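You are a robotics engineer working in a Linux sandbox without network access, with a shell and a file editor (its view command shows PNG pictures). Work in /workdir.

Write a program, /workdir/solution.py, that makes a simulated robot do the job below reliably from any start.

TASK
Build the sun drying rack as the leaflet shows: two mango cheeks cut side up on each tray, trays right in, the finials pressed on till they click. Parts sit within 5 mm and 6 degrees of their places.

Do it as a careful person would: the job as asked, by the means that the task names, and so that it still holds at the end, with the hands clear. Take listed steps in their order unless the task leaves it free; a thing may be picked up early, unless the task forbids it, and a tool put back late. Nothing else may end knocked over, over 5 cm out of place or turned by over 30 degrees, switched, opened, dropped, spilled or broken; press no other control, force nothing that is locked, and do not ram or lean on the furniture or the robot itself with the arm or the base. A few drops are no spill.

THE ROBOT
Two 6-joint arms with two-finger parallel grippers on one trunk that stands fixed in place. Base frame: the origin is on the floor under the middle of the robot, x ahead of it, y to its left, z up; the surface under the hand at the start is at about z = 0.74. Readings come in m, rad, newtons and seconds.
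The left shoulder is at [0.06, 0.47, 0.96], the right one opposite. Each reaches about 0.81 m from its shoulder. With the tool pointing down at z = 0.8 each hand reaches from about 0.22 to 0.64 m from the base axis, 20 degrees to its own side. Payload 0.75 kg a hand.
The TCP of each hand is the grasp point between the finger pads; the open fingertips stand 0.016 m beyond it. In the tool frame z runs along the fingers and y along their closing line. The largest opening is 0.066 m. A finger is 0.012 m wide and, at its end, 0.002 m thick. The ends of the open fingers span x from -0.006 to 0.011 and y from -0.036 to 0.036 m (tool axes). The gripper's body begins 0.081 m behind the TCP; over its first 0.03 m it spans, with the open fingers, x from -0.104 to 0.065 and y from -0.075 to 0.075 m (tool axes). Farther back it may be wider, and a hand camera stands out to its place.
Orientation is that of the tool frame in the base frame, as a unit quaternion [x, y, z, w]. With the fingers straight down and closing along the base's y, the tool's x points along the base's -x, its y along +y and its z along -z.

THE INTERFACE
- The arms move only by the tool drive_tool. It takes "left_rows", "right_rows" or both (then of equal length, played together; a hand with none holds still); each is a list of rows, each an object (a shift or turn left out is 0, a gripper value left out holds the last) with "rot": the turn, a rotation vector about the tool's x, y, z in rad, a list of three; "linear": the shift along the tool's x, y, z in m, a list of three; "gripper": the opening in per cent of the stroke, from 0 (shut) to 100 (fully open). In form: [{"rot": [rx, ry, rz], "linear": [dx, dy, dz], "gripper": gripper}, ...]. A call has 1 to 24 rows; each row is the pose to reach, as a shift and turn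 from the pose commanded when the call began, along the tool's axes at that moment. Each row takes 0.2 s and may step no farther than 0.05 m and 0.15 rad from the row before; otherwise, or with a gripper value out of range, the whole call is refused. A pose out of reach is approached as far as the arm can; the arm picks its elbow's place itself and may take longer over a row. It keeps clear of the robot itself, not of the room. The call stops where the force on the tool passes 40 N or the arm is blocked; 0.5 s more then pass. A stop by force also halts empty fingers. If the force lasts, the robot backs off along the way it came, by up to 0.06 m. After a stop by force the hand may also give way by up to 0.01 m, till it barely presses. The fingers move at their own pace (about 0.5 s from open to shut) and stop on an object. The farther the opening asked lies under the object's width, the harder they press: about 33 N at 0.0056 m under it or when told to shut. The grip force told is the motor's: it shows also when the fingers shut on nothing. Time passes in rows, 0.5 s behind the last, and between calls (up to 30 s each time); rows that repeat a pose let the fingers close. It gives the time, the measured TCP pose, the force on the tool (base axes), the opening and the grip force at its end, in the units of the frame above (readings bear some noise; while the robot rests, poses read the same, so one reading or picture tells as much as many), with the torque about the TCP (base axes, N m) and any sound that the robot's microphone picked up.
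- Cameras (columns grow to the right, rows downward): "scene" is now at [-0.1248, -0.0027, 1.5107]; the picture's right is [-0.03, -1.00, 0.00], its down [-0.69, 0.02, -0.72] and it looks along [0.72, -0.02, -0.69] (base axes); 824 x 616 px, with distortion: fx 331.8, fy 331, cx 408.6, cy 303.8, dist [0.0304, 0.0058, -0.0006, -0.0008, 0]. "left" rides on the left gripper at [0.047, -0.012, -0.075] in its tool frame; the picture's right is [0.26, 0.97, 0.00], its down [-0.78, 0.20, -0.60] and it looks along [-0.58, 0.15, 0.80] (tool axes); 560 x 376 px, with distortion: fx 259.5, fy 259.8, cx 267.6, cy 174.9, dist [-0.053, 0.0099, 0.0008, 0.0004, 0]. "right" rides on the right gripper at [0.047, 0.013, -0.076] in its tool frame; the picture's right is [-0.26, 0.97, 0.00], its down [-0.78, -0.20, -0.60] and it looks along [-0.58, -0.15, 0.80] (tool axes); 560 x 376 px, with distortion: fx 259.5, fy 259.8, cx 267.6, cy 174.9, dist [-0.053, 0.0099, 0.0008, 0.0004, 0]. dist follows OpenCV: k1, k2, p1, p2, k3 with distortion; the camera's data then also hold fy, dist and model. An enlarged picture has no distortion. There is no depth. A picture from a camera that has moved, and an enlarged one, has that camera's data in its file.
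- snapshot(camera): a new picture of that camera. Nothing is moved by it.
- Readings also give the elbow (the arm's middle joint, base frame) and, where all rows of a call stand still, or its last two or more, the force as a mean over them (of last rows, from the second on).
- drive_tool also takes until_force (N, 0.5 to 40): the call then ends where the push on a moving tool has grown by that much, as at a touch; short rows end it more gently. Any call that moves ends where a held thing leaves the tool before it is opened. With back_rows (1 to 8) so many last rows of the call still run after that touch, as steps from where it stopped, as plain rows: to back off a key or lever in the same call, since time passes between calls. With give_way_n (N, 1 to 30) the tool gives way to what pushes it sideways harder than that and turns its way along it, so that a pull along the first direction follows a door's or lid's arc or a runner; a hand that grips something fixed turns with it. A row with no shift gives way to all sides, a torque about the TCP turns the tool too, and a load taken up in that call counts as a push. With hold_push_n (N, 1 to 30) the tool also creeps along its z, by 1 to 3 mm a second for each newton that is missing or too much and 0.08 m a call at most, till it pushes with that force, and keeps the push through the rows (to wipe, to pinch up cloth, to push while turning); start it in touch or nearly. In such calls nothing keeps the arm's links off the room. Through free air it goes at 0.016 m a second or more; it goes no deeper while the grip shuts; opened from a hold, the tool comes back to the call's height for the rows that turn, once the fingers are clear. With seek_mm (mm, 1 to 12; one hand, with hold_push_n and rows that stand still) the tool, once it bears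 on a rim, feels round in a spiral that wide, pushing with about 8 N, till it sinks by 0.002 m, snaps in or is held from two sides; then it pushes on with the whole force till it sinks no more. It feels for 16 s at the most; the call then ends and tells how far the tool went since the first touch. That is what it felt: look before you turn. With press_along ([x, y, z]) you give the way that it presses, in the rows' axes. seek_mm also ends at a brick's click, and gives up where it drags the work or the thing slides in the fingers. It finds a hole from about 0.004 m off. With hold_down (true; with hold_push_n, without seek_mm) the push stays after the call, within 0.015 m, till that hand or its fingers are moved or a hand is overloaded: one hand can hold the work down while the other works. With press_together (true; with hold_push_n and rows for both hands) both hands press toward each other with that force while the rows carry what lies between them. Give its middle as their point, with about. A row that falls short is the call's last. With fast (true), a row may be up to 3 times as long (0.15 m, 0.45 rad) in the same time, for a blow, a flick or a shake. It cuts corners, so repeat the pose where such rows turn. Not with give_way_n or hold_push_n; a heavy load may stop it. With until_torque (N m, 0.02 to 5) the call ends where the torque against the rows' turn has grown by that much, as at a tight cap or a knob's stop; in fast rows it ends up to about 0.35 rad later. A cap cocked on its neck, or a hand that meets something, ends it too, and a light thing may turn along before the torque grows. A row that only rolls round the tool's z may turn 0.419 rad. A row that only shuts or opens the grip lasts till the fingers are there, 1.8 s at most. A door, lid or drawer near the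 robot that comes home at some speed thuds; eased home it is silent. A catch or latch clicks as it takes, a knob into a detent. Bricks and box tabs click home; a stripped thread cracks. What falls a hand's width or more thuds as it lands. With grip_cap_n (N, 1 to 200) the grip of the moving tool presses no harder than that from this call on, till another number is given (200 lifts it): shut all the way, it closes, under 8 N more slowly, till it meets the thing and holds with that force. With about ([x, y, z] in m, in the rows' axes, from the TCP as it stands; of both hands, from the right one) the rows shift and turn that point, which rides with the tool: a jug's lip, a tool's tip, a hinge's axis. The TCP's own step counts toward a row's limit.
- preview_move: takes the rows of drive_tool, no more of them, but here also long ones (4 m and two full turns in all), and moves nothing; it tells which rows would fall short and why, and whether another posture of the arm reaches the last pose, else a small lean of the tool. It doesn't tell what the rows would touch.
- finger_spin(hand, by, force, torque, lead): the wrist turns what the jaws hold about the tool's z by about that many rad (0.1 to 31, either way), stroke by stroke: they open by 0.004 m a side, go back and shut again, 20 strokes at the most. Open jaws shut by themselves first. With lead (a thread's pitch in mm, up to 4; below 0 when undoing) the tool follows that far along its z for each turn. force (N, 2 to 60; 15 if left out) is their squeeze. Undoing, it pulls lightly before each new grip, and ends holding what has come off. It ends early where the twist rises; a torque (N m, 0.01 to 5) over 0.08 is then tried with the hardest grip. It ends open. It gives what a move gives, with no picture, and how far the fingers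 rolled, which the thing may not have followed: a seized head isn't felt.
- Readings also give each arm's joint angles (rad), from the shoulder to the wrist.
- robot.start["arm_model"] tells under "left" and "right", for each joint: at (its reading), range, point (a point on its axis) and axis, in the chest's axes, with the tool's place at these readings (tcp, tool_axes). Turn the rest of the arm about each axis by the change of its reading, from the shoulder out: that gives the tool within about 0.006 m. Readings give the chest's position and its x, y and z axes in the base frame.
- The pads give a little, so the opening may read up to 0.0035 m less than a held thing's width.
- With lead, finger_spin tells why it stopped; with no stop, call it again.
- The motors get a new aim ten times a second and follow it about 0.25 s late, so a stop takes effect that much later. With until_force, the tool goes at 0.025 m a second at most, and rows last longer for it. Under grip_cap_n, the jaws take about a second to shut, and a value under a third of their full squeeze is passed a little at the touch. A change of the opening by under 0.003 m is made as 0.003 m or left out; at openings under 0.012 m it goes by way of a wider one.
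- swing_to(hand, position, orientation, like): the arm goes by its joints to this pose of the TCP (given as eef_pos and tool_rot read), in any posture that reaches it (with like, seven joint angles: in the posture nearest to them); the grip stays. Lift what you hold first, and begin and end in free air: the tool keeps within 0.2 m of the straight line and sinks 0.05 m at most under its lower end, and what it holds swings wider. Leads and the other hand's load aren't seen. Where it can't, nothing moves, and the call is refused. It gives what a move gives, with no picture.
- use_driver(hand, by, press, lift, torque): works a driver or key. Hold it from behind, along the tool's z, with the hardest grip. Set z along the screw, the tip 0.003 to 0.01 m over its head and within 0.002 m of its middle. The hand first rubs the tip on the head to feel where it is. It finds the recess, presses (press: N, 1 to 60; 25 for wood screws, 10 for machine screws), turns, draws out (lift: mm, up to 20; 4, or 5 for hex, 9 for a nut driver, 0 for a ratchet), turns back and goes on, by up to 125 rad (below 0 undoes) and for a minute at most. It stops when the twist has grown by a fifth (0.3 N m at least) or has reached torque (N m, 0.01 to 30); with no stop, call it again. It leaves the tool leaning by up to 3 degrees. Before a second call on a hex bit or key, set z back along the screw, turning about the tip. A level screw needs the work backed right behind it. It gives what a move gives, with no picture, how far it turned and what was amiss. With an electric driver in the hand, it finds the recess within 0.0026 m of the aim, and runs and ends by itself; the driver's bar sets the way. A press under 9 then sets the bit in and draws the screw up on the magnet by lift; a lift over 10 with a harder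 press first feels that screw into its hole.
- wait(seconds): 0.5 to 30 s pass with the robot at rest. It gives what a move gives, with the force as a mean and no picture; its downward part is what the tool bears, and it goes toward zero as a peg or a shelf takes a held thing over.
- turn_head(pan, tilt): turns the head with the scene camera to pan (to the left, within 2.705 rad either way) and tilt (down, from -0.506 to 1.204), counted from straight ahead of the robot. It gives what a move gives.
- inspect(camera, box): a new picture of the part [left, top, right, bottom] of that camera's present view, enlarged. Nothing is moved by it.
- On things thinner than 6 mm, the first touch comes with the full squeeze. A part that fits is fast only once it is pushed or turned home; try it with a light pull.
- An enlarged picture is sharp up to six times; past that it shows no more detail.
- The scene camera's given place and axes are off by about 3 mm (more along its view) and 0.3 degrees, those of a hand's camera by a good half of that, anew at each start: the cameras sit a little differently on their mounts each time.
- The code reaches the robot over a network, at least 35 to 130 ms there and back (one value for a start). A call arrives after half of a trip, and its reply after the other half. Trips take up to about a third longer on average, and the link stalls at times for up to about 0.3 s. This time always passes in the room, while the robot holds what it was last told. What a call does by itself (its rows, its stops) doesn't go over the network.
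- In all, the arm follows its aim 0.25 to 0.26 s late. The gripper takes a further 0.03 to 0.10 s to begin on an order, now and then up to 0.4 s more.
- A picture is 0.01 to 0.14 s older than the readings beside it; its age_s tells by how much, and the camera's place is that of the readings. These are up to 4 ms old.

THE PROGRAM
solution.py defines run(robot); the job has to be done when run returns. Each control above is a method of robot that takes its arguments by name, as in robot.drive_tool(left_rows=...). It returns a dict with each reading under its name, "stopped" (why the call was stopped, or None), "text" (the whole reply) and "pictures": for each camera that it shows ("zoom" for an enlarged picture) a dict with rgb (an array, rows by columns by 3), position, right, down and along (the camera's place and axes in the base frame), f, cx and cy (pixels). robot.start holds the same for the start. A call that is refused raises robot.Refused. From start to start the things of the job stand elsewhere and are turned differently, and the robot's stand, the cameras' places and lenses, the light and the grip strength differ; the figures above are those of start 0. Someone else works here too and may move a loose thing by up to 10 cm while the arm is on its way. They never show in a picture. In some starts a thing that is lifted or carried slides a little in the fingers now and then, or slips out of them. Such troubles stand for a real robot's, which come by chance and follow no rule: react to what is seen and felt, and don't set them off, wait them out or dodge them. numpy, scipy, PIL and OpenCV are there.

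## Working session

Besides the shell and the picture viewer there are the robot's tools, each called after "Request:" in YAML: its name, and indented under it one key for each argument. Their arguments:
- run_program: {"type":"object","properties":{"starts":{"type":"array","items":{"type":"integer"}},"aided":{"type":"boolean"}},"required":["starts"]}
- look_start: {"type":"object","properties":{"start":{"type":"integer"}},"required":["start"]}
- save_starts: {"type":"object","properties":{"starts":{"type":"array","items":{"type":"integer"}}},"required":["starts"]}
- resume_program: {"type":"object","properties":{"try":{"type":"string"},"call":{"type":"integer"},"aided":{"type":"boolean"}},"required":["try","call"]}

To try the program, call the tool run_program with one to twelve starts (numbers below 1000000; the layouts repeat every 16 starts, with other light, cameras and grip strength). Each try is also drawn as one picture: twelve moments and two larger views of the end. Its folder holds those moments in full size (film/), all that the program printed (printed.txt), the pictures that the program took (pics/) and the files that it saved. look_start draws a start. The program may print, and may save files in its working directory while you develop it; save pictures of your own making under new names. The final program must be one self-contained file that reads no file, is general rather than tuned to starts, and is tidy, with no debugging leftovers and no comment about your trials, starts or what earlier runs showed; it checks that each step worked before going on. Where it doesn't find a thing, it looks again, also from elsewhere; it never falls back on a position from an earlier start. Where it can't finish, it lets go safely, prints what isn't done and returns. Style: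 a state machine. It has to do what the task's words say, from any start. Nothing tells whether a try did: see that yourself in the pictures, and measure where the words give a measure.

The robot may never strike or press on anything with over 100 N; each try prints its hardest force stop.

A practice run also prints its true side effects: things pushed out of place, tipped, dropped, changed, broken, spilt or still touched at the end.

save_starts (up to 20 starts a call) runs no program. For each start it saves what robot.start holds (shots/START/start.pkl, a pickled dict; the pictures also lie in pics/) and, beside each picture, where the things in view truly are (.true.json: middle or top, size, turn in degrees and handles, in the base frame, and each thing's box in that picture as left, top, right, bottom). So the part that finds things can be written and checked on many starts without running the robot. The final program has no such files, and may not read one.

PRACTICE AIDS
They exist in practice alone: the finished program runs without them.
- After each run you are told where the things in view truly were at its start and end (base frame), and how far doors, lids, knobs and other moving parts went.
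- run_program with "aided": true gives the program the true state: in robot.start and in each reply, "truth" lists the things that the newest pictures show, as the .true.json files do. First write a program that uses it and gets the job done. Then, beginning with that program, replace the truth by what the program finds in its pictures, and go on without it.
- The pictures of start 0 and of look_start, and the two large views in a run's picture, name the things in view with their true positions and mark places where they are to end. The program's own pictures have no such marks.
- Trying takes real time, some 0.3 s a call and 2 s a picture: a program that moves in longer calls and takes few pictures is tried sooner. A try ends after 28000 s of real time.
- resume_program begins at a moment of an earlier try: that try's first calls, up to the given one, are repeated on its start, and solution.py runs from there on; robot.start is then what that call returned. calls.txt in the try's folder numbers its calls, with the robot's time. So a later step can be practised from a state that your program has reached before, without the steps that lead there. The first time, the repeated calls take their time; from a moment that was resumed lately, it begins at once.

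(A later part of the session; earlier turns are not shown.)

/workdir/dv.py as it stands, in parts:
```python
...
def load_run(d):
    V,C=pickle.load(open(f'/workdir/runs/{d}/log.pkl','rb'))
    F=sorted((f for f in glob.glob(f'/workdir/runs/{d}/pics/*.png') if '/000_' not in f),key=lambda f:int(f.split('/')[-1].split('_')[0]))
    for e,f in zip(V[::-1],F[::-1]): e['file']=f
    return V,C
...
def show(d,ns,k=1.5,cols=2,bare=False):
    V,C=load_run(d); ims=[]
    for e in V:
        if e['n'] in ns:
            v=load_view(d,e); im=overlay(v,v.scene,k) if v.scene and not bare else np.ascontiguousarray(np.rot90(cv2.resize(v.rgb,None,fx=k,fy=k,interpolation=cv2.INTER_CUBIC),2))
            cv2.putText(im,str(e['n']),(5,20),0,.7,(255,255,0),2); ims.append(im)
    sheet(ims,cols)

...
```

Request:
run_program:
  starts: [80,81,82,83,84,85,86,87,90,93,94,97]

```text
start 80: the program ran to its end; ended at 1122 s after 798 calls; force stops 0; side effects: none; picture: runs/033_start80/film.png
truly, at the start (base frame, m): ladder side middle [0.575, -0.157, 0.842], turned -90.0 degrees; ladder side middle [0.575, -0.222, 0.842], turned -90.0 degrees; cane tray middle [0.573, 0.168, 0.757], turned -90.0 degrees; mango cheek middle [0.372, -0.182, 0.759], turned 0.0 degrees; mango cheek middle [0.421, -0.086, 0.759], turned 69.0 degrees; cane tray middle [0.573, 0.333, 0.757], turned -90.0 degrees; mango cheek middle [0.351, -0.283, 0.759], turned -42.0 degrees; mango cheek middle [0.456, -0.256, 0.759], turned -53.0 degrees; cane tray middle [0.411, 0.333, 0.757], turned -90.0 degrees; mango cheek middle [0.383, -0.388, 0.759], turned 6.0 degrees; mango cheek middle [0.477, -0.393, 0.759], turned 175.0 degrees; net roof middle [0.593, -0.348, 0.763], turned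 97.0 degrees; red finial middle [0.375, 0.208, 0.758], turned -90.0 degrees; red finial middle [0.422, 0.209, 0.758], turned -168.0 degrees; red finial middle [0.356, 0.054, 0.758], turned -101.0 degrees; red finial middle [0.457, 0.035, 0.758], turned -112.0 degrees
truly, at the end (base frame, m): ladder side middle [0.57, 0.043, 0.85], turned -90.0 degrees; ladder side middle [0.571, -0.076, 0.851], turned 90.0 degrees; cane tray middle [0.553, -0.016, 0.795], turned -90.0 degrees; mango cheek middle [0.569, 0.011, 0.801], turned 91.0 degrees; mango cheek middle [0.57, -0.043, 0.801], turned 90.0 degrees; cane tray middle [0.553, -0.016, 0.887], turned -90.0 degrees; mango cheek middle [0.568, 0.011, 0.847], turned -91.0 degrees; mango cheek middle [0.571, -0.044, 0.847], turned 89.0 degrees; cane tray middle [0.553, -0.016, 0.841], turned -90.0 degrees; mango cheek middle [0.569, -0.044, 0.893], turned 91.0 degrees; mango cheek middle [0.567, 0.011, 0.893], turned 90.0 degrees; net roof middle [0.571, -0.016, 0.937], turned 90.0 degrees; red finial middle [0.524, 0.048, 0.942], turned -83.0 degrees; red finial middle [0.616, 0.048, 0.942], turned 179.0 degrees; red finial middle [0.617, -0.08, 0.942], turned -101.0 degrees; red finial middle [0.525, -0.08, 0.942], turned -141.0 degrees
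The rack is built.

start 81: the program ran to its end; ended at 1111 s after 732 calls; force stops 0; side effects: none; picture: runs/033_start81/film.png
truly, at the start (base frame, m): ladder side middle [0.525, -0.157, 0.842], turned -90.0 degrees; ladder side middle [0.525, -0.222, 0.842], turned -90.0 degrees; cane tray middle [0.523, 0.168, 0.757], turned -90.0 degrees; mango cheek middle [0.322, -0.182, 0.759], turned 0.0 degrees; mango cheek middle [0.398, -0.073, 0.759], turned -43.0 degrees; cane tray middle [0.523, 0.333, 0.757], turned -90.0 degrees; mango cheek middle [0.322, -0.287, 0.759], turned 5.0 degrees; mango cheek middle [0.397, -0.287, 0.759], turned 0.0 degrees; cane tray middle [0.361, 0.333, 0.757], turned -90.0 degrees; mango cheek middle [0.322, -0.392, 0.759], turned 10.0 degrees; mango cheek middle [0.397, -0.392, 0.759], turned 5.0 degrees; net roof middle [0.559, -0.328, 0.763], turned 9.0 degrees; red finial middle [0.325, 0.208, 0.758], turned -90.0 degrees; red finial middle [0.385, 0.208, 0.758], turned -90.0 degrees; red finial middle [0.31, 0.17, 0.758], turned 127.0 degrees; red finial middle [0.367, 0.076, 0.758], turned -106.0 degrees
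truly, at the end (base frame, m): ladder side middle [0.521, 0.043, 0.85], turned -90.0 degrees; ladder side middle [0.521, -0.077, 0.85], turned 90.0 degrees; cane tray middle [0.503, -0.016, 0.795], turned -90.0 degrees; mango cheek middle [0.521, -0.044, 0.801], turned 90.0 degrees; cane tray middle [0.503, -0.016, 0.887], turned -90.0 degrees; mango cheek middle [0.518, 0.011, 0.847], turned 91.0 degrees; mango cheek middle [0.52, -0.043, 0.847], turned 91.0 degrees; cane tray middle [0.503, -0.016, 0.841], turned -90.0 degrees; mango cheek middle [0.52, 0.01, 0.893], turned 91.0 degrees; mango cheek middle [0.52, -0.044, 0.893], turned 90.0 degrees; net roof middle [0.521, -0.017, 0.937], turned -89.0 degrees; red finial middle [0.567, 0.048, 0.942], turned -36.0 degrees; red finial middle [0.475, 0.048, 0.942], turned -94.0 degrees; red finial middle [0.475, -0.082, 0.942], turned 121.0 degrees; red finial middle [0.567, -0.082, 0.942], turned -109.0 degrees; rack work board middle [0.44, -0.017, 0.752], turned -90.0 degrees
The rack is built.

start 82: the program ran to its end; ended at 1189 s after 820 calls; force stops 0; side effects: none; picture: runs/033_start82/film.png
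truly, at the start (base frame, m): ladder side middle [0.575, -0.157, 0.842], turned -90.0 degrees; ladder side middle [0.575, -0.222, 0.842], turned -90.0 degrees; cane tray middle [0.572, 0.168, 0.757], turned -90.0 degrees; mango cheek middle [0.359, -0.188, 0.759], turned 50.0 degrees; mango cheek middle [0.435, -0.098, 0.759], turned 93.0 degrees; cane tray middle [0.572, 0.333, 0.757], turned -90.0 degrees; mango cheek middle [0.372, -0.287, 0.759], turned 5.0 degrees; mango cheek middle [0.453, -0.25, 0.759], turned 167.0 degrees; cane tray middle [0.41, 0.333, 0.757], turned -90.0 degrees; mango cheek middle [0.372, -0.392, 0.759], turned 10.0 degrees; mango cheek middle [0.447, -0.392, 0.759], turned 5.0 degrees; net roof middle [0.609, -0.338, 0.763], turned -155.0 degrees; red finial middle [0.347, 0.187, 0.758], turned 128.0 degrees; red finial middle [0.435, 0.208, 0.758], turned -90.0 degrees; red finial middle [0.39, 0.088, 0.758], turned 93.0 degrees; red finial middle [0.414, 0.148, 0.758], turned -120.0 degrees
truly, at the end (base frame, m): ladder side middle [0.57, 0.043, 0.85], turned -90.0 degrees; ladder side middle [0.571, -0.077, 0.85], turned 90.0 degrees; cane tray middle [0.553, -0.016, 0.795], turned -90.0 degrees; mango cheek middle [0.57, -0.045, 0.801], turned 91.0 degrees; cane tray middle [0.553, -0.016, 0.887], turned -90.0 degrees; mango cheek middle [0.571, -0.044, 0.847], turned -89.0 degrees; cane tray middle [0.553, -0.016, 0.841], turned -90.0 degrees; mango cheek middle [0.567, 0.008, 0.893], turned 91.0 degrees; mango cheek middle [0.567, -0.047, 0.893], turned 90.0 degrees; net roof middle [0.571, -0.016, 0.937], turned -90.0 degrees; red finial middle [0.524, 0.048, 0.942], turned 128.0 degrees; red finial middle [0.616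, 0.048, 0.942], turned -102.0 degrees; red finial middle [0.617, -0.082, 0.942], turned 95.0 degrees; red finial middle [0.525, -0.081, 0.942], turned -125.0 degrees
The rack is built.

start 83: the program ran to its end; ended at 1278 s after 830 calls; force stops 0; side effects: none; picture: runs/033_start83/film.png
truly, at the start (base frame, m): ladder side middle [0.525, -0.207, 0.842], turned -90.0 degrees; ladder side middle [0.525, -0.272, 0.842], turned -90.0 degrees; cane tray middle [0.523, 0.118, 0.757], turned -90.0 degrees; mango cheek middle [0.313, -0.145, 0.759], turned 142.0 degrees; mango cheek middle [0.397, -0.232, 0.759], turned -5.0 degrees; cane tray middle [0.523, 0.283, 0.757], turned -90.0 degrees; mango cheek middle [0.322, -0.337, 0.759], turned 5.0 degrees; mango cheek middle [0.402, -0.368, 0.759], turned 39.0 degrees; cane tray middle [0.361, 0.283, 0.757], turned -90.0 degrees; mango cheek middle [0.322, -0.442, 0.759], turned 10.0 degrees; mango cheek middle [0.404, -0.466, 0.759], turned -9.0 degrees; net roof middle [0.525, -0.409, 0.763], turned -90.0 degrees; red finial middle [0.294, 0.138, 0.758], turned -64.0 degrees; red finial middle [0.385, 0.158, 0.758], turned -90.0 degrees; red finial middle [0.366, -0.006, 0.758], turned -99.0 degrees; red finial middle [0.409, 0.041, 0.758], turned 80.0 degrees
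truly, at the end (base frame, m): ladder side middle [0.521, -0.006, 0.85], turned -90.0 degrees; ladder side middle [0.52, -0.126, 0.85], turned 90.0 degrees; cane tray middle [0.503, -0.066, 0.795], turned -90.0 degrees; mango cheek middle [0.519, -0.094, 0.801], turned -90.0 degrees; cane tray middle [0.503, -0.066, 0.887], turned -90.0 degrees; mango cheek middle [0.52, -0.092, 0.847], turned 91.0 degrees; mango cheek middle [0.52, -0.039, 0.847], turned 88.0 degrees; cane tray middle [0.503, -0.066, 0.841], turned -90.0 degrees; mango cheek middle [0.521, -0.093, 0.893], turned 90.0 degrees; mango cheek middle [0.518, -0.037, 0.893], turned -88.0 degrees; net roof middle [0.521, -0.067, 0.937], turned -90.0 degrees; red finial middle [0.475, -0.002, 0.942], turned -60.0 degrees; red finial middle [0.567, -0.002, 0.942], turned -94.0 degrees; red finial middle [0.566, -0.131, 0.942], turned -95.0 degrees; red finial middle [0.474, -0.13, 0.942], turned 88.0 degrees; rack work board middle [0.44, -0.067, 0.752], turned -90.0 degrees
The rack is built.

start 84: the program ran to its end; ended at 1118 s after 766 calls; force stops 0; side effects: none; picture: runs/033_start84/film.png
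truly, at the start (base frame, m): ladder side middle [0.525, -0.207, 0.842], turned -90.0 degrees; ladder side middle [0.525, -0.272, 0.842], turned -90.0 degrees; cane tray middle [0.523, 0.118, 0.757], turned -90.0 degrees; mango cheek middle [0.322, -0.232, 0.759], turned 0.0 degrees; mango cheek middle [0.401, -0.158, 0.759], turned 0.0 degrees; cane tray middle [0.523, 0.283, 0.757], turned -90.0 degrees; mango cheek middle [0.322, -0.337, 0.759], turned 5.0 degrees; mango cheek middle [0.397, -0.337, 0.759], turned 0.0 degrees; cane tray middle [0.361, 0.283, 0.757], turned -90.0 degrees; mango cheek middle [0.315, -0.453, 0.759], turned 100.0 degrees; mango cheek middle [0.418, -0.438, 0.759], turned 178.0 degrees; net roof middle [0.558, -0.388, 0.763], turned 99.0 degrees; red finial middle [0.309, 0.133, 0.758], turned 162.0 degrees; red finial middle [0.407, 0.184, 0.758], turned 17.0 degrees; red finial middle [0.369, 0.03, 0.758], turned 144.0 degrees; red finial middle [0.385, 0.098, 0.758], turned -90.0 degrees
truly, at the end (base frame, m): ladder side middle [0.52, -0.007, 0.85], turned -90.0 degrees; ladder side middle [0.521, -0.126, 0.851], turned 90.0 degrees; cane tray middle [0.504, -0.066, 0.795], turned -90.0 degrees; mango cheek middle [0.52, -0.095, 0.801], turned -90.0 degrees; cane tray middle [0.503, -0.066, 0.887], turned -90.0 degrees; mango cheek middle [0.52, -0.094, 0.847], turned 91.0 degrees; cane tray middle [0.503, -0.066, 0.841], turned -90.0 degrees; mango cheek middle [0.52, -0.094, 0.893], turned -89.0 degrees; net roof middle [0.521, -0.066, 0.937], turned 90.0 degrees; red finial middle [0.474, -0.002, 0.942], turned 164.0 degrees; red finial middle [0.566, -0.002, 0.942], turned 14.0 degrees; red finial middle [0.567,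 -0.13, 0.942], turned 138.0 degrees; red finial middle [0.475, -0.13, 0.942], turned -94.0 degrees; rack work board middle [0.44, -0.067, 0.752], turned -90.0 degrees; rack plinth middle [0.52, -0.067, 0.76], turned -90.0 degrees
The rack is built.

start 85: the program ran to its end; ended at 1276 s after 834 calls; force stops 0; side effects: none; picture: runs/033_start85/film.png
truly, at the start (base frame, m): ladder side middle [0.625, -0.207, 0.842], turned -90.0 degrees; ladder side middle [0.625, -0.272, 0.842], turned -90.0 degrees; cane tray middle [0.623, 0.118, 0.757], turned -90.0 degrees; mango cheek middle [0.391, -0.181, 0.759], turned 55.0 degrees; mango cheek middle [0.497, -0.232, 0.759], turned -5.0 degrees; cane tray middle [0.623, 0.283, 0.757], turned -90.0 degrees; mango cheek middle [0.422, -0.337, 0.759], turned 5.0 degrees; mango cheek middle [0.497, -0.337, 0.759], turned 0.0 degrees; cane tray middle [0.461, 0.283, 0.757], turned -90.0 degrees; mango cheek middle [0.411, -0.435, 0.759], turned -25.0 degrees; mango cheek middle [0.497, -0.442, 0.759], turned 5.0 degrees; net roof middle [0.662, -0.411, 0.763], turned -157.0 degrees; red finial middle [0.411, 0.166, 0.758], turned -117.0 degrees; red finial middle [0.485, 0.158, 0.758], turned -90.0 degrees; red finial middle [0.447, -0.009, 0.758], turned -87.0 degrees; red finial middle [0.514, 0.065, 0.758], turned -87.0 degrees
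truly, at the end (base frame, m): ladder side middle [0.621, -0.007, 0.85], turned -90.0 degrees; ladder side middle [0.621, -0.126, 0.851], turned 90.0 degrees; cane tray middle [0.604, -0.066, 0.795], turned -90.0 degrees; mango cheek middle [0.619, -0.094, 0.801], turned 90.0 degrees; cane tray middle [0.604, -0.066, 0.887], turned -90.0 degrees; mango cheek middle [0.619, -0.094, 0.847], turned 92.0 degrees; cane tray middle [0.604, -0.066, 0.841], turned -90.0 degrees; mango cheek middle [0.62, -0.092, 0.893], turned -89.0 degrees; mango cheek middle [0.619, -0.037, 0.893], turned 89.0 degrees; net roof middle [0.621, -0.066, 0.937], turned -90.0 degrees; red finial middle [0.667, -0.002, 0.942], turned -80.0 degrees; red finial middle [0.575, -0.001, 0.942], turned -75.0 degrees; red finial middle [0.667, -0.13, 0.942], turned -76.0 degrees; red finial middle [0.575, -0.13, 0.942], turned -85.0 degrees
The rack is built.

start 86: the program ran to its end; ended at 1422 s after 945 calls; force stops 0; side effects: none; picture: runs/033_start86/film.png
truly, at the start (base frame, m): ladder side middle [0.575, -0.157, 0.842], turned -90.0 degrees; ladder side middle [0.575, -0.222, 0.842], turned -90.0 degrees; cane tray middle [0.573, 0.168, 0.757], turned -90.0 degrees; mango cheek middle [0.373, -0.15, 0.759], turned 90.0 degrees; mango cheek middle [0.447, -0.182, 0.759], turned -5.0 degrees; cane tray middle [0.573, 0.333, 0.757], turned -90.0 degrees; mango cheek middle [0.359, -0.321, 0.759], turned -95.0 degrees; mango cheek middle [0.447, -0.287, 0.759], turned 0.0 degrees; cane tray middle [0.398, 0.327, 0.757], turned -16.0 degrees; mango cheek middle [0.366, -0.405, 0.759], turned 119.0 degrees; mango cheek middle [0.447, -0.392, 0.759], turned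 5.0 degrees; net roof middle [0.603, -0.34, 0.763], turned -149.0 degrees; red finial middle [0.349, 0.215, 0.758], turned -46.0 degrees; red finial middle [0.422, 0.205, 0.758], turned 5.0 degrees; red finial middle [0.363, 0.086, 0.758], turned -24.0 degrees; red finial middle [0.427, 0.035, 0.758], turned -40.0 degrees
truly, at the end (base frame, m): ladder side middle [0.571, 0.043, 0.85], turned -90.0 degrees; ladder side middle [0.57, -0.076, 0.85], turned 90.0 degrees; cane tray middle [0.553, -0.016, 0.795], turned -90.0 degrees; cane tray middle [0.551, -0.016, 0.887], turned -90.0 degrees; cane tray middle [0.552, -0.016, 0.841], turned -90.0 degrees; net roof middle [0.57, -0.017, 0.937], turned -90.0 degrees; red finial middle [0.617, 0.048, 0.942], turned -60.0 degrees; red finial middle [0.422, 0.205, 0.758], turned 5.0 degrees; red finial middle [0.616, -0.081, 0.943], turned -83.0 degrees; red finial middle [0.668, 0.136, 0.75], turned 99.0 degrees
Not done: a finial, a finial, a finial

start 87: the program ran to its end; ended at 1405 s after 991 calls; force stops 0; side effects: none; picture: runs/033_start87/film.png
truly, at the start (base frame, m): ladder side middle [0.575, -0.157, 0.842], turned -90.0 degrees; ladder side middle [0.575, -0.222, 0.842], turned -90.0 degrees; cane tray middle [0.573, 0.168, 0.757], turned -90.0 degrees; mango cheek middle [0.372, -0.182, 0.759], turned 0.0 degrees; mango cheek middle [0.445, -0.157, 0.759], turned 151.0 degrees; cane tray middle [0.573, 0.333, 0.757], turned -90.0 degrees; mango cheek middle [0.372, -0.287, 0.759], turned 5.0 degrees; mango cheek middle [0.447, -0.287, 0.759], turned 0.0 degrees; cane tray middle [0.411, 0.333, 0.757], turned -90.0 degrees; mango cheek middle [0.372, -0.392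, 0.759], turned 10.0 degrees; mango cheek middle [0.447, -0.392, 0.759], turned 5.0 degrees; net roof middle [0.596, -0.357, 0.763], turned -3.0 degrees; red finial middle [0.392, 0.207, 0.758], turned 8.0 degrees; red finial middle [0.432, 0.218, 0.758], turned 17.0 degrees; red finial middle [0.373, 0.074, 0.758], turned 77.0 degrees; red finial middle [0.428, 0.049, 0.758], turned 168.0 degrees
truly, at the end (base frame, m): ladder side middle [0.571, 0.043, 0.85], turned -90.0 degrees; ladder side middle [0.571, -0.076, 0.85], turned 90.0 degrees; cane tray middle [0.554, -0.016, 0.795], turned -90.0 degrees; mango cheek middle [0.57, -0.044, 0.801], turned -90.0 degrees; cane tray middle [0.554, -0.016, 0.887], turned -90.0 degrees; mango cheek middle [0.571, 0.01, 0.847], turned 92.0 degrees; mango cheek middle [0.572, -0.043, 0.847], turned 92.0 degrees; cane tray middle [0.554, -0.017, 0.841], turned -90.0 degrees; mango cheek middle [0.574, 0.011, 0.893], turned 84.0 degrees; mango cheek middle [0.574, -0.044, 0.893], turned 92.0 degrees; net roof middle [0.571, -0.016, 0.937], turned -90.0 degrees; red finial middle [0.525, 0.048, 0.942], turned 7.0 degrees; red finial middle [0.617, 0.048, 0.942], turned 23.0 degrees; red finial middle [0.617, -0.081, 0.942], turned 120.0 degrees; red finial middle [0.525, -0.081, 0.942], turned 168.0 degrees
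The rack is built.

start 90: the program ran to its end; ended at 1123 s after 780 calls; force stops 0; side effects: none; picture: runs/033_start90/film.png
truly, at the start (base frame, m): ladder side middle [0.575, -0.207, 0.842], turned -90.0 degrees; ladder side middle [0.575, -0.272, 0.842], turned -90.0 degrees; cane tray middle [0.573, 0.118, 0.757], turned -90.0 degrees; mango cheek middle [0.386, -0.132, 0.759], turned -37.0 degrees; mango cheek middle [0.452, -0.24, 0.759], turned 129.0 degrees; cane tray middle [0.573, 0.283, 0.757], turned -90.0 degrees; mango cheek middle [0.372, -0.337, 0.759], turned 5.0 degrees; mango cheek middle [0.447, -0.337, 0.759], turned 0.0 degrees; cane tray middle [0.411, 0.283, 0.757], turned -90.0 degrees; mango cheek middle [0.372, -0.442, 0.759], turned 10.0 degrees; mango cheek middle [0.447, -0.442, 0.759], turned 5.0 degrees; net roof middle [0.585, -0.417, 0.763], turned 44.0 degrees; red finial middle [0.391, 0.154, 0.758], turned 37.0 degrees; red finial middle [0.433, 0.181, 0.758], turned 96.0 degrees; red finial middle [0.375, 0.098, 0.758], turned -90.0 degrees; red finial middle [0.407, 0.039, 0.758], turned -84.0 degrees
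truly, at the end (base frame, m): ladder side middle [0.571, -0.007, 0.85], turned -90.0 degrees; ladder side middle [0.571, -0.126, 0.851], turned 90.0 degrees; cane tray middle [0.554, -0.066, 0.795], turned -90.0 degrees; mango cheek middle [0.57, -0.093, 0.801], turned -90.0 degrees; cane tray middle [0.554, -0.066, 0.887], turned -90.0 degrees; mango cheek middle [0.569, -0.04, 0.847], turned 91.0 degrees; mango cheek middle [0.571, -0.093, 0.847], turned 91.0 degrees; cane tray middle [0.554, -0.066, 0.841], turned -90.0 degrees; mango cheek middle [0.57, -0.041, 0.893], turned 91.0 degrees; mango cheek middle [0.569, -0.093, 0.893], turned 90.0 degrees; net roof middle [0.571, -0.066, 0.937], turned 90.0 degrees; red finial middle [0.525, -0.002, 0.942], turned 39.0 degrees; red finial middle [0.617, -0.002, 0.942], turned 127.0 degrees; red finial middle [0.525, -0.131, 0.942], turned -93.0 degrees; red finial middle [0.617, -0.131, 0.942], turned -82.0 degrees; rack work board middle [0.49, -0.067, 0.752], turned -90.0 degrees
The rack is built.

start 93: the program ran to its end; ended at 1188 s after 774 calls; force stops 0; side effects: none; picture: runs/033_start93/film.png
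truly, at the start (base frame, m): ladder side middle [0.525, -0.207, 0.842], turned -90.0 degrees; ladder side middle [0.525, -0.272, 0.842], turned -90.0 degrees; cane tray middle [0.523, 0.118, 0.757], turned -90.0 degrees; mango cheek middle [0.328, -0.162, 0.759], turned -173.0 degrees; mango cheek middle [0.414, -0.187, 0.759], turned -178.0 degrees; cane tray middle [0.56, 0.281, 0.757], turned 16.0 degrees; mango cheek middle [0.322, -0.337, 0.759], turned 5.0 degrees; mango cheek middle [0.397, -0.337, 0.759], turned 0.0 degrees; cane tray middle [0.361, 0.283, 0.757], turned -90.0 degrees; mango cheek middle [0.322, -0.442, 0.759], turned 10.0 degrees; mango cheek middle [0.409, -0.442, 0.759], turned -162.0 degrees; net roof middle [0.584, -0.391, 0.763], turned 104.0 degrees; red finial middle [0.331, 0.174, 0.758], turned 176.0 degrees; red finial middle [0.371, 0.144, 0.758], turned 149.0 degrees; red finial middle [0.311, 0.071, 0.758], turned 97.0 degrees; red finial middle [0.418, -0.002, 0.758], turned -43.0 degrees
truly, at the end (base frame, m): ladder side middle [0.52, -0.007, 0.85], turned -90.0 degrees; ladder side middle [0.521, -0.127, 0.85], turned 90.0 degrees; cane tray middle [0.503, -0.066, 0.795], turned -90.0 degrees; mango cheek middle [0.519, -0.093, 0.801], turned -90.0 degrees; cane tray middle [0.503, -0.066, 0.887], turned -90.0 degrees; mango cheek middle [0.518, -0.041, 0.847], turned 91.0 degrees; mango cheek middle [0.518, -0.094, 0.847], turned 92.0 degrees; cane tray middle [0.502, -0.066, 0.841], turned -90.0 degrees; mango cheek middle [0.518, -0.04, 0.893], turned 91.0 degrees; mango cheek middle [0.52, -0.094, 0.893], turned -90.0 degrees; net roof middle [0.52, -0.067, 0.937], turned 90.0 degrees; red finial middle [0.566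, -0.002, 0.942], turned 152.0 degrees; red finial middle [0.474, -0.002, 0.942], turned 142.0 degrees; red finial middle [0.475, -0.132, 0.942], turned 99.0 degrees; red finial middle [0.567, -0.132, 0.942], turned -43.0 degrees; rack work board middle [0.44, -0.067, 0.752], turned -90.0 degrees
The rack is built.

start 94: the program ran to its end; ended at 1236 s after 834 calls; force stops 0; side effects: none; picture: runs/033_start94/film.png
truly, at the start (base frame, m): ladder side middle [0.525, -0.207, 0.842], turned -90.0 degrees; ladder side middle [0.525, -0.272, 0.842], turned -90.0 degrees; cane tray middle [0.523, 0.118, 0.757], turned -90.0 degrees; mango cheek middle [0.306, -0.203, 0.759], turned 60.0 degrees; mango cheek middle [0.401, -0.113, 0.759], turned -20.0 degrees; cane tray middle [0.523, 0.283, 0.757], turned -90.0 degrees; mango cheek middle [0.322, -0.337, 0.759], turned 5.0 degrees; mango cheek middle [0.397, -0.337, 0.759], turned 0.0 degrees; cane tray middle [0.331, 0.273, 0.757], turned -11.0 degrees; mango cheek middle [0.322, -0.442, 0.759], turned 10.0 degrees; mango cheek middle [0.397, -0.442, 0.759], turned 5.0 degrees; net roof middle [0.564, -0.396, 0.763], turned 20.0 degrees; red finial middle [0.321, 0.143, 0.758], turned 145.0 degrees; red finial middle [0.373, 0.165, 0.758], turned -153.0 degrees; red finial middle [0.342, 0.023, 0.758], turned 46.0 degrees; red finial middle [0.367, 0.104, 0.758], turned 140.0 degrees
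truly, at the end (base frame, m): ladder side middle [0.521, -0.007, 0.85], turned -90.0 degrees; ladder side middle [0.521, -0.126, 0.851], turned 90.0 degrees; cane tray middle [0.503, -0.067, 0.795], turned -90.0 degrees; cane tray middle [0.503, -0.066, 0.887], turned -90.0 degrees; mango cheek middle [0.519, -0.093, 0.847], turned 90.0 degrees; cane tray middle [0.503, -0.066, 0.841], turned -90.0 degrees; mango cheek middle [0.519, -0.039, 0.893], turned 91.0 degrees; mango cheek middle [0.521, -0.093, 0.893], turned 90.0 degrees; net roof middle [0.52, -0.066, 0.937], turned 90.0 degrees; red finial middle [0.475, -0.002, 0.942], turned 139.0 degrees; red finial middle [0.567, -0.002, 0.942], turned -130.0 degrees; red finial middle [0.567, -0.131, 0.942], turned 38.0 degrees; red finial middle [0.475, -0.131, 0.942], turned 126.0 degrees; rack work board middle [0.44, -0.067, 0.752], turned -90.0 degrees; rack plinth middle [0.52, -0.067, 0.76], turned -90.0 degrees
The rack is built.

start 97: the program ran to its end; ended at 1141 s after 738 calls; force stops 0; side effects: none; picture: runs/033_start97/film.png
truly, at the start (base frame, m): ladder side middle [0.525, -0.157, 0.842], turned -90.0 degrees; ladder side middle [0.525, -0.222, 0.842], turned -90.0 degrees; cane tray middle [0.522, 0.168, 0.757], turned -90.0 degrees; mango cheek middle [0.322, -0.182, 0.759], turned 0.0 degrees; mango cheek middle [0.398, -0.073, 0.759], turned -43.0 degrees; cane tray middle [0.522, 0.333, 0.757], turned -90.0 degrees; mango cheek middle [0.322, -0.287, 0.759], turned 5.0 degrees; mango cheek middle [0.397, -0.287, 0.759], turned 0.0 degrees; cane tray middle [0.36, 0.333, 0.757], turned -90.0 degrees; mango cheek middle [0.322, -0.392, 0.759], turned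 10.0 degrees; mango cheek middle [0.397, -0.392, 0.759], turned 5.0 degrees; net roof middle [0.559, -0.328, 0.763], turned 9.0 degrees; red finial middle [0.325, 0.208, 0.758], turned -90.0 degrees; red finial middle [0.385, 0.208, 0.758], turned -90.0 degrees; red finial middle [0.31, 0.17, 0.758], turned 127.0 degrees; red finial middle [0.367, 0.076, 0.758], turned -106.0 degrees
truly, at the end (base frame, m): ladder side middle [0.52, 0.043, 0.85], turned -90.0 degrees; ladder side middle [0.52, -0.077, 0.851], turned 90.0 degrees; cane tray middle [0.502, -0.016, 0.795], turned -90.0 degrees; mango cheek middle [0.518, -0.043, 0.801], turned 90.0 degrees; cane tray middle [0.503, -0.016, 0.887], turned -90.0 degrees; mango cheek middle [0.519, 0.011, 0.847], turned 91.0 degrees; mango cheek middle [0.519, -0.044, 0.847], turned 90.0 degrees; cane tray middle [0.502, -0.016, 0.841], turned -90.0 degrees; mango cheek middle [0.518, 0.01, 0.893], turned 90.0 degrees; mango cheek middle [0.519, -0.043, 0.893], turned 91.0 degrees; net roof middle [0.519, -0.016, 0.937], turned -90.0 degrees; red finial middle [0.566, 0.048, 0.942], turned -86.0 degrees; red finial middle [0.474, 0.048, 0.942], turned -92.0 degrees; red finial middle [0.474, -0.081, 0.942], turned 123.0 degrees; red finial middle [0.566, -0.081, 0.942], turned -104.0 degrees; rack work board middle [0.44, -0.017, 0.752], turned -90.0 degrees
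The rack is built.
```

```bash
cd /workdir; cat o1.txt | cut -c1-300; for d in runs/033_start*; do echo "$d $(grep -c TROUBLE $d/log.txt)"; grep "TROUBLE" $d/log.txt | cut -c1-150 | head -14; done
```

```text
030_start32 30 [] [array([-0., -0., -0.]), array([-0. , -0.1, -0. ])] [0.78, 0.65, 0.64, 0.85]
030_start33 33 [] [array([0., 0., 0.]), array([0., 0., 0.])] [0.62, 0.76, 0.65, 0.81]
030_start35 40 [] [array([-0., -0., -0.]), array([-0., -0., -0.])] [0.53, 0.69, 0.53, 0.68, 0.52, 0.69, 0.22, 0.24, 0.26, 0.23, 0.53, 0.69, 0.3, 0.26, 0.45, 0.71]
030_start37 34 [] [array([-0., -0., -0.]), array([-0., -0., -0.])] [0.69, 0.54, 0.69, 0.51, 0.69, 0.54, 0.32, 0.31, 0.33, 0.31, 0.7, 0.52, 0.33, 0.3, 0.6, 0.76]
030_start42 189 [] [array([ 0.,  0., -0.]), array([ 0.,  0., -0.])] [0.53, 0.65, 0.53, 0.66, 0.3, 0.3, 0.29, 0.29, 0.33, 0.31, 0.53, 0.66, 0.53, 0.66, 0.61, 0.77]
028_start23 95 [] [array([-0.,  0.,  0.]), array([-0.,  0., -0.])] [0.63, 0.77, 0.65, 0.8]
runs/033_start80 1
TROUBLE 137 the cheek is not where it was
runs/033_start81 0
runs/033_start82 1
TROUBLE 399 the fingers missed the cheek
runs/033_start83 1
TROUBLE 443 the tray is not where it was
runs/033_start84 0
runs/033_start85 0
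runs/033_start86 10
TROUBLE 673 the finial did not click
TROUBLE 684 a finial is no longer in the rack
TROUBLE 825 the finial did not click
TROUBLE 856 the finial did not click
TROUBLE 881 the finial did not click
TROUBLE 903 the finial did not click
TROUBLE 914 a finial can't be moved out of the way
TROUBLE 924 a finial can't be moved out of the way
TROUBLE 934 a finial can't be moved out of the way
TROUBLE 944 a finial can't be moved out of the way
runs/033_start87 4
TROUBLE 660 the finial does not go into its place
TROUBLE 738 the finial is not seen in the fingers
TROUBLE 754 the finial is not where it was
TROUBLE 941 the finial is not in its place
runs/033_start90 1
TROUBLE 423 the tray is not where it was
runs/033_start93 0
runs/033_start94 3
TROUBLE 62 the ladder slipped out of the fingers
TROUBLE 154 the cheek slipped out of the fingers
TROUBLE 232 something has been moved
runs/033_start97 0
```

```bash
cd /workdir && awk '/checkpoint .* set_finial/{f=1} f' runs/033_start86/log.txt | grep -v "fits\|guess\|at grasp\|closed" | cut -c1-230 | head -130
```

```text
== checkpoint 563 set_finial t 838.0 1908
pick finial right grasp [-5.6 -1.5 23.5 | -18.3 139.0 6.7]
  recheck 565 finial 32 1.0 [-0.1 0.6 -0.0 | 0.0 0.0 0.0]
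  measure 575 32 0.79 moved [0.6 1.0 2.3 | -0.5 0.5 -0.0] bias [1.2 -0.4 1.5 | 0.1 0.2 0.1] base [-0.3 0.5 0.0 | 0.0 -0.0 -0.1]
  measure 580 35 0.81 moved [-0.5 -0.2 -0.5 | -2.0 -0.2 -0.0] bias [1.0 -0.3 1.1 | 0.3 -0.3 0.2]
  align [-1.0 -1.0 -0.2 | -1.7 -0.1 -0.2] ['[0.7 -65.2 10.5 | 0.4 0.2 -180.0]', '[-0.2 65.1 10.3 | 0.0 -0.1 0.0]']
  measure 584 36 0.88 moved [0.2 0.0 0.0 | 0.0 -0.2 -0.0] bias [0.8 -0.4 1.3 | 0.1 0.1 0.2]
  align [0.5 -0.5 0.6 | 0.3 -0.3 0.1] ['[0.8 -65.2 10.5 | 0.4 0.2 -180.0]', '[-0.2 65.1 10.3 | 0.0 -0.1 0.0]']
  measure 587 36 0.75 moved [-0.5 -0.7 0.0 | -0.7 3.2 0.1] bias [0.7 -0.1 1.5 | 0.1 -0.2 0.2]
  entered [0.7 -0.3 -2.7 | -0.1 3.0 -0.2] [-2.0, -0.4, 5.0]
  measure 590 35 0.72 moved [-0.0 -1.5 -0.5 | -0.6 -1.4 -0.1] bias [0.4 1.5 1.2 | 0.1 -0.2 0.2]
  entered [0.9 0.3 -2.9 | 0.1 -1.5 -0.1] [12.5, 9.8, 2.2]
  measure 593 35 0.66 moved [0.3 -0.0 0.1 | -0.1 0.1 0.0] bias [0.6 1.7 1.1 | 0.0 -0.3 0.1]
  entered [1.2 0.8 -2.1 | 0.6 -0.2 0.1] [-12.8, -8.3, 0.9]
  measure 596 34 0.7 moved [-0.6 -1.5 0.5 | -1.3 2.9 0.2] bias [0.5 2.7 1.8 | -0.0 -0.3 0.2]
  entered [1.1 0.3 -2.7 | -0.9 2.1 0.4] [6.4, 5.1, 12.0]
  measure 603 36 0.84 moved [0.4 2.9 -0.6 | 0.4 0.7 0.1] bias [0.8 -0.2 0.5 | 0.0 -0.1 0.4]
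  align [0.4 2.8 0.7 | 0.6 0.6 0.2] ['[1.4 -65.1 10.5 | 0.4 -0.6 -180.0]', '[0.1 65.1 10.3 | 0.0 -0.1 0.0]']
  measure 607 35 0.79 moved [0.0 0.1 0.4 | 0.1 -0.2 -0.0] bias [1.3 -0.1 0.5 | 0.2 -0.3 0.4]
  align [-0.4 0.4 0.3 | -0.1 -0.2 0.1] ['[1.5 -65.1 10.5 | 0.4 -0.5 -180.0]', '[0.2 65.1 10.3 | 0.1 -0.1 0.0]']
  measure 610 35 0.73 moved [0.4 -0.9 0.8 | 1.3 -0.9 -0.1] bias [1.2 0.6 0.6 | 0.0 -0.3 0.4]
  entered [0.1 -0.6 -9.0 | 1.3 -1.1 0.1] [1.2, 1.1, 4.3]
  confirm 614 finial 53 0.94 [0.5 1.3 1.9 | 2.3 1.0 -0.0]
== checkpoint 614 press_finial t 887.0 2025
  recheck 616 finial 26 0.88 [-1.2 -0.4 0.0 | -0.0 0.0 -0.0]
press right [39.9 -65.2 223.0 | -17.9 133.9 6.7]
  touch [1.0 1.8 0.0 | 0.0 -0.4 -0.4]
   # 620 895.3 ['heard: snap']
  pressed 13 True [2.2 0.7 0.6 | 0.1 -0.2 -0.5] [-8.2, -7.3, 1.2]
== checkpoint 621 set_finial t 896.7 2050
pick finial left grasp [-4.7 4.8 23.0 | 52.4 126.5 -21.7]
  recheck 623 finial 24 0.96 [0.3 -0.1 -0.0 | 0.0 0.0 -0.0]
  measure 634 33 0.74 moved [-0.1 -0.8 -1.7 | -0.1 0.4 -0.0] bias [-0.1 -0.4 -1.6 | -0.1 -0.0 -0.1] base [-0.8 0.5 0.0 | 0.0 -0.0 -0.1]
  measure 640 33 0.67 moved [-0.4 2.1 -0.1 | 0.6 1.0 -0.0] bias [-1.3 -1.7 -0.6 | -0.1 0.0 0.1]
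  align [-2.1 1.5 -4.4 | 0.6 1.4 -0.1] ['[1.3 -65.2 10.5 | 0.4 -0.4 -179.9]', '[0.1 65.1 10.3 | 0.4 -0.1 0.0]']
  measure 646 33 0.76 moved [-0.5 -0.8 -0.6 | -0.4 0.0 -0.0] bias [-1.6 -0.8 -1.0 | -0.2 0.0 0.1]
  align [-1.5 -1.1 -2.2 | -0.2 0.1 -0.4] ['[1.3 -65.2 10.5 | 0.4 -0.4 -179.9]', '[0.1 65.1 10.3 | 0.4 -0.1 0.0]']
  measure 652 30 0.71 moved [0.4 0.1 0.2 | -1.2 -1.3 -0.0] bias [-1.6 -1.4 -0.8 | -0.1 -0.0 -0.0]
  align [1.9 1.1 1.6 | -1.5 -1.4 0.3] ['[1.3 -65.2 10.5 | 0.4 -0.4 -179.9]', '[0.1 65.1 10.3 | 0.4 -0.1 0.0]']
  measure 658 33 0.7 moved [-0.2 -0.1 0.0 | 0.3 0.3 0.0] bias [-1.4 -0.8 -0.9 | -0.2 -0.0 -0.0]
  align [-0.5 0.8 -0.1 | 0.4 0.3 -0.0] ['[1.3 -65.2 10.5 | 0.4 -0.4 -179.9]', '[0.1 65.1 10.3 | 0.4 -0.1 0.0]']
  measure 661 32 0.71 moved [0.1 -0.0 0.2 | 0.3 0.3 0.0] bias [-1.2 -1.0 -0.7 | 0.0 0.0 0.2]
  entered [-0.9 -0.1 -7.8 | 0.6 0.6 -0.1] [14.0, -9.1, 0.8]
  confirm 665 finial 55 0.84 [-0.1 -1.2 1.4 | -2.2 0.8 0.0]
== checkpoint 665 press_finial t 944.5 2181
  recheck 667 finial 24 1.0 [0.1 0.0 -0.0 | 0.0 0.0 0.0]
press left [42.1 68.1 222.6 | 52.5 126.5 -21.3]
  touch [-0.9 -1.1 -1.3 | 0.1 0.4 0.1]
   # 673 954.2 ['heard: pop, thud']
  pressed 13 False [13.7 -5.6 12.1 | 0.3 1.8 0.1] [5.1, -4.7, 2.0]
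TROUBLE 673 the finial did not click
== checkpoint 673 recover t 954.2 2207
   rss 316
== checkpoint 674 check_rack t 955.4 2215
  rack 684 [-0.4 1.7 0.0 | 0.0 -0.0 -0.4] [('ladder', 408, 0.8, '[-0.3 -65.1 10.0 | 0.1 0.1 -179.8]'), ('ladder', 400, 0.86, '[0.0 65.7 10.0 | 0.2 -0.1 0.2]'), ('roof', 489, 0.86, '[-1.2 0.3 174.4 | 0.1 -0.0 0.1]'), ('tray', 207, 
TROUBLE 684 a finial is no longer in the rack
== checkpoint 684 recover t 976.6 2245
== checkpoint 684 search t 976.6 2245
== checkpoint 746 set_finial t 1077.3 2395
pick finial right grasp [-5.6 -1.5 23.5 | -18.3 139.0 6.7]
  recheck 748 finial 31 1.0 [0.7 0.9 -0.0 | 0.0 0.0 0.1]
  measure 758 27 0.7 moved [-0.9 0.3 2.4 | -2.2 -1.0 -1.0] bias [0.1 -0.3 0.3 | 0.1 0.1 -0.1] base [-2.1 0.8 0.0 | 0.0 -0.0 -0.7]
  measure 764 31 0.65 moved [-1.2 0.7 0.2 | -0.9 0.6 -0.0] bias [-0.1 -0.9 0.8 | 0.1 -0.2 -0.1]
  align [-1.2 1.1 -0.7 | -1.0 0.7 0.1] ['[-0.4 -65.1 10.0 | 0.1 -0.1 -179.8]', '[-0.1 65.4 10.0 | 0.1 -0.1 0.3]']
  measure 770 32 0.69 moved [-0.1 -0.3 -0.9 | 0.1 -0.4 -0.0] bias [-1.1 -0.7 -0.5 | 0.3 -0.3 -0.0]
  align [-0.7 1.1 -1.1 | 0.3 -0.5 0.3] ['[-0.5 -65.1 10.0 | 0.1 -0.2 -179.8]', '[-0.1 65.4 10.0 | 0.1 -0.1 0.3]']
  measure 776 29 0.66 moved [0.5 -0.0 1.0 | 0.0 0.0 0.0] bias [0.0 -0.7 0.2 | 0.2 0.1 0.1]
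  align [1.0 0.1 0.3 | 0.2 0.0 -0.2] ['[-0.5 -65.1 10.0 | 0.1 -0.2 -179.8]', '[-0.1 65.4 10.0 | 0.1 -0.1 0.3]']
  measure 779 26 0.69 moved [-0.6 0.3 0.6 | 1.9 0.1 0.0] bias [-0.4 -1.4 1.7 | 0.1 -0.3 -0.0]
  entered [-0.2 -2.2 -8.4 | 2.2 0.3 -0.1] [4.1, 3.0, 3.6]
  confirm 783 finial 61 0.67 [-0.2 0.2 1.2 | -0.0 -0.0 0.0]
== checkpoint 783 press_finial t 1123.8 2481
  recheck 786 finial 24 0.75 [0.7 -1.3 -0.0 | -0.0 0.0 -0.0]
press right [42.2 -68.5 222.3 | -52.9 126.5 21.3]
  touch [-2.1 -1.4 -1.1 | -0.0 0.0 0.2]
  touch [-1.3 -1.0 -1.8 | 0.2 -0.0 0.0]
  touch [-0.9 -0.5 -1.2 | 0.2 0.1 -0.3]
  pressed 13 False [0.0 -0.5 0.3 | -0.0 0.0 0.3] [-8.3, -4.9, 1.5]
   # 802 1150.5 ['heard: snap']
  pressed 19 True [2.1 -1.4 0.1 | 0.0 0.3 0.2] [-13.1, -6.6, -1.5]
== checkpoint 803 press_finial t 1152.0 2514
  recheck 805 finial 24 0.96 [0.2 -0.6 0.0 | -0.0 -0.0 -0.0]
press left [41.8 71.4 221.5 | 65.5 113.9 -31.8]
  touch [-2.1 -0.1 -0.6 | 0.1 -0.3 0.4]
  touch [-1.9 0.6 -0.5 | -0.0 -0.3 -0.6]
  pressed 13 False [-0.4 -5.9 2.1 | 0.4 0.1 -0.3] [-12.3, 5.5, 4.0]
  touch [-0.9 2.3 -0.7 | -0.3 -0.7 -0.3]
  touch [-1.8 0.1 -0.6 | -0.1 -0.4 -0.1]
   # 825 1179.0 ['heard: snap, pop']
  pressed 19 False [2.3 -5.0 3.5 | 0.6 0.3 -0.1] [-5.8, 2.5, 4.6]
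TROUBLE 825 the finial did not click
== checkpoint 825 recover t 1179.0 2595
   rss 316
== checkpoint 827 check_rack t 1182.2 2602
  rack 837 [-0.0 1.3 0.0 | 0.0 -0.0 -0.3] [('ladder', 403, 0.82, '[-0.3 -64.8 10.0 | 0.2 0.1 -179.9]'), ('ladder', 397, 0.88, '[0.0 65.6 9.9 | -0.0 -0.2 0.3]'), ('roof', 492, 0.86, '[-1.0 0.0 174.3 | 0.0 -0.1 0.2]'), ('tray', 209,
== checkpoint 837 press_finial t 1203.3 2628
  recheck 839 finial 30 0.64 [-0.6 0.3 0.0 | -0.0 0.0 -0.0]
press left [38.2 70.0 221.5 | 33.1 124.4 -16.1]
  touch [-2.6 -0.0 -1.6 | 0.2 -0.2 -0.0]
  touch [-2.2 1.6 -0.1 | -0.3 0.1 0.2]
  touch [-0.9 0.6 -0.1 | 0.0 -0.1 0.1]
  pressed 13 False [-0.5 0.1 -0.4 | -0.1 -0.5 -0.0] [-5.2, 3.8, 3.7]
  pressed 19 False [0.5 0.1 -2.0 | 0.0 -0.0 0.1] [-3.9, 1.9, 1.9]
  pressed 25 False [0.6 0.5 -1.4 | 0.2 -0.2 -0.1] [2.4, -3.2, 4.6]
  pressed 30 False [-0.1 2.3 -1.7 | -0.3 -0.2 -0.2] [1.8, -0.1, 2.4]
TROUBLE 856 the finial did not click
== checkpoint 856 recover t 1233.4 2718
   rss 316
== checkpoint 857 check_rack t 1235.2 2724
  rack 867 [-0.1 1.2 0.0 | 0.0 -0.0 -0.2] [('ladder', 405, 0.81, '[-0.3 -64.7 9.9 | 0.2 0.0 -179.9]'), ('ladder', 393, 0.87, '[0.1 65.7 9.9 | 0.2 -0.2 0.2]'), ('roof', 490, 0.87, '[-1.1 0.0 174.3 | 0.0 -0.0 0.3]'), ('tray', 207, 0
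== checkpoint 867 press_finial t 1254.6 2750
  recheck 869 finial 24 0.67 [-0.4 0.7 -0.0 | -0.0 -0.0 -0.0]
press left [40.4 74.0 220.6 | 62.7 108.8 -34.4]
  touch [-0.3 -0.4 -0.5 | 0.1 -0.1 0.0]
  pressed 13 False [-0.0 0.3 -0.0 | -0.1 -0.0 -0.2] [-8.3, 4.0, 4.1]
  pressed 19 False [0.5 0.4 -0.6 | -0.4 -0.3 -0.6] [-5.5, 4.3, 4.9]
  pressed 25 False [-0.5 -2.8 0.5 | 0.3 -0.3 0.0] [-2.3, 1.7, 3.1]
  touch [0.1 -0.3 -0.5 | 0.3 -0.0 0.0]
  pressed 30 False [0.6 -0.5 -0.8 | 0.2 -0.1 -0.4] [5.1, -1.9, 6.2]
TROUBLE 881 the finial did not click
== checkpoint 881 recover t 1281.1 2820
   rss 316
== checkpoint 882 check_rack t 1282.7 2825
  rack 892 [-0.1 1.1 0.0 | 0.0 -0.0 -0.2] [('ladder', 404, 0.82, '[-0.3 -64.7 9.9 | 0.1 -0.0 -179.9]'), ('ladder', 397, 0.85, '[0.1 65.7 9.9 | 0.1 -0.2 0.2]'), ('roof', 490, 0.86, '[-1.1 0.1 174.3 | 0.0 -0.0 0.3]'), ('tray', 210, 
== checkpoint 892 press_finial t 1302.2 2851
  recheck 894 finial 31 0.68 [-0.4 0.7 -0.0 | -0.0 -0.0 -0.0]
press left [42.6 75.0 220.6 | 77.7 101.3 -42.7]
  touch [0.1 -0.9 -0.5 | -0.1 -0.3 -0.0]
  pressed 13 False [-0.9 -1.7 0.4 | 0.1 -0.0 0.1] [-2.4, 1.6, 3.3]
  pressed 19 False [-0.5 -1.8 0.2 | 0.0 0.1 -0.1] [-10.0, 5.4, 2.8]
```

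```bash
cd /workdir && grep "  rack 684\|  rack 837" runs/033_start86/log.txt | sed 's/.*\(..tray[^)]*)\)/\1/' | cut -c1-400; awk '/checkpoint 684 search/{f=1} /checkpoint 746/{f=0} f' runs/033_start86/log.txt | cut -c1-150 | head -20; grep -n "def show" -A22 dv.py; python3 -c "
from dv import *
V,C=load_run('033_start86'); print([(e['n'],e['hand']) for e in V if 660<e['n']<686])"
```

```text
('tray', 223, 0.92, '[-19.7 0.2 130.2 | 0.1 -0.2 0.4]'), ('finial', 112, 0.91, '[45.9 65.0 185.1 | 0.2 -0.2 0.0]'), ('finial', 111, 0.04, '[45.5 -64.2 185.1 | -0.5 -0.2 0.0]')]
('tray', 229, 0.91, '[-19.7 0.6 130.2 | 0.1 -0.2 0.5]'), ('finial', 109, 0.93, '[45.8 66.0 183.9 | -0.0 -0.1 0.3]'), ('finial', 109, 0.89, '[45.3 -65.0 184.8 | -0.4 -0.2 0.2]')]
== checkpoint 684 search t 976.6 2245
  guess finial [615.6 -76.5 931.0 | -1.9 -0.4 -0.2] 127 0.08
  guess finial [438.0 78.2 748.0 | 0.0 0.0 -0.1] 0 0.0
  guess finial [654.3 137.9 743.4 | -1.2 19.9 6.2] 179 0.87
  guess finial [649.4 137.9 754.9 | -3.4 104.7 3.4] 171 0.84
  guess finial [652.8 133.0 753.7 | -34.1 110.5 47.8] 155 0.61
  guess finial [656.5 128.5 752.0 | -56.9 91.9 85.9] 136 0.71
  guess finial [663.8 131.9 746.7 | -69.9 57.8 113.0] 160 0.56
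  guess finial [662.7 139.1 752.0 | 106.3 4.7 -141.2] 148 0.84
  guess finial [663.7 146.4 747.1 | 69.5 63.3 -106.4] 182 0.64
  guess finial [659.2 147.6 749.7 | 54.9 87.2 -89.6] 159 0.71
  guess finial [657.5 146.1 751.1 | 42.9 106.8 -56.2] 180 0.62
  guess finial [660.5 138.3 761.3 | 0.4 -155.4 0.2] 151 0.84
  guess finial [655.4 137.7 743.6 | -2.9 0.9 6.6] 137 0.91
  guess finial [655.3 137.8 743.7 | -2.9 3.5 6.9] 142 0.92
41:def show(d,ns,k=1.5,cols=2,bare=False):
42-    V,C=load_run(d); ims=[]
43-    for e in V:
44-        if e['n'] in ns:
45-            v=load_view(d,e); im=overlay(v,v.scene,k) if v.scene and not bare else np.ascontiguousarray(np.rot90(cv2.resize(v.rgb,None,fx=k,fy=k,interpolation=cv2.INTER_CUBIC),2))
46-            cv2.putText(im,str(e['n']),(5,20),0,.7,(255,255,0),2); ims.append(im)
47-    sheet(ims,cols)
48-
49-def edgefit(d,kind,ns=None,reach=3):
50-    "mean displacement (mm) of each straight edge of a kind over a run's views"
51-    V,C=load_run(d); rows={}
52-    for e in V:
53-        if not e['scene'] or (ns and e['n'] not in ns): continue
54-        v=load_view(d,e)
55-        for p in v.scene:
56-            if p.kind!=kind: continue
57-            E=Edges(v,[p],v.scene,reach)
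58-            if not len(E.uv): continue
59-            L=apply(inv(p.T),E.points); sl=E.slope@p.T[:3,:3]
60-            idx=norm(L[:,None]-p.shape.points[None],axis=2).argmin(1)
61-            for i,s,o,m in zip(idx,sl,E.offsets[:,0],E.merit[:,0]):
62-                t=p.shape.tangent[i]; ax=np.abs(t).argmax()
63-                if abs(t[ax])<.999 or m<.08: continue
[(661, 'left'), (664, 'right'), (665, 'left'), (667, 'left'), (677, 'left'), (679, 'left'), (682, 'right'), (684, 'right')]
```

```bash
cd /workdir && python3 -c "
from dv import *
show('033_start86',[665,667,677,684],1.2,2)"
```

```text
(no output)
```

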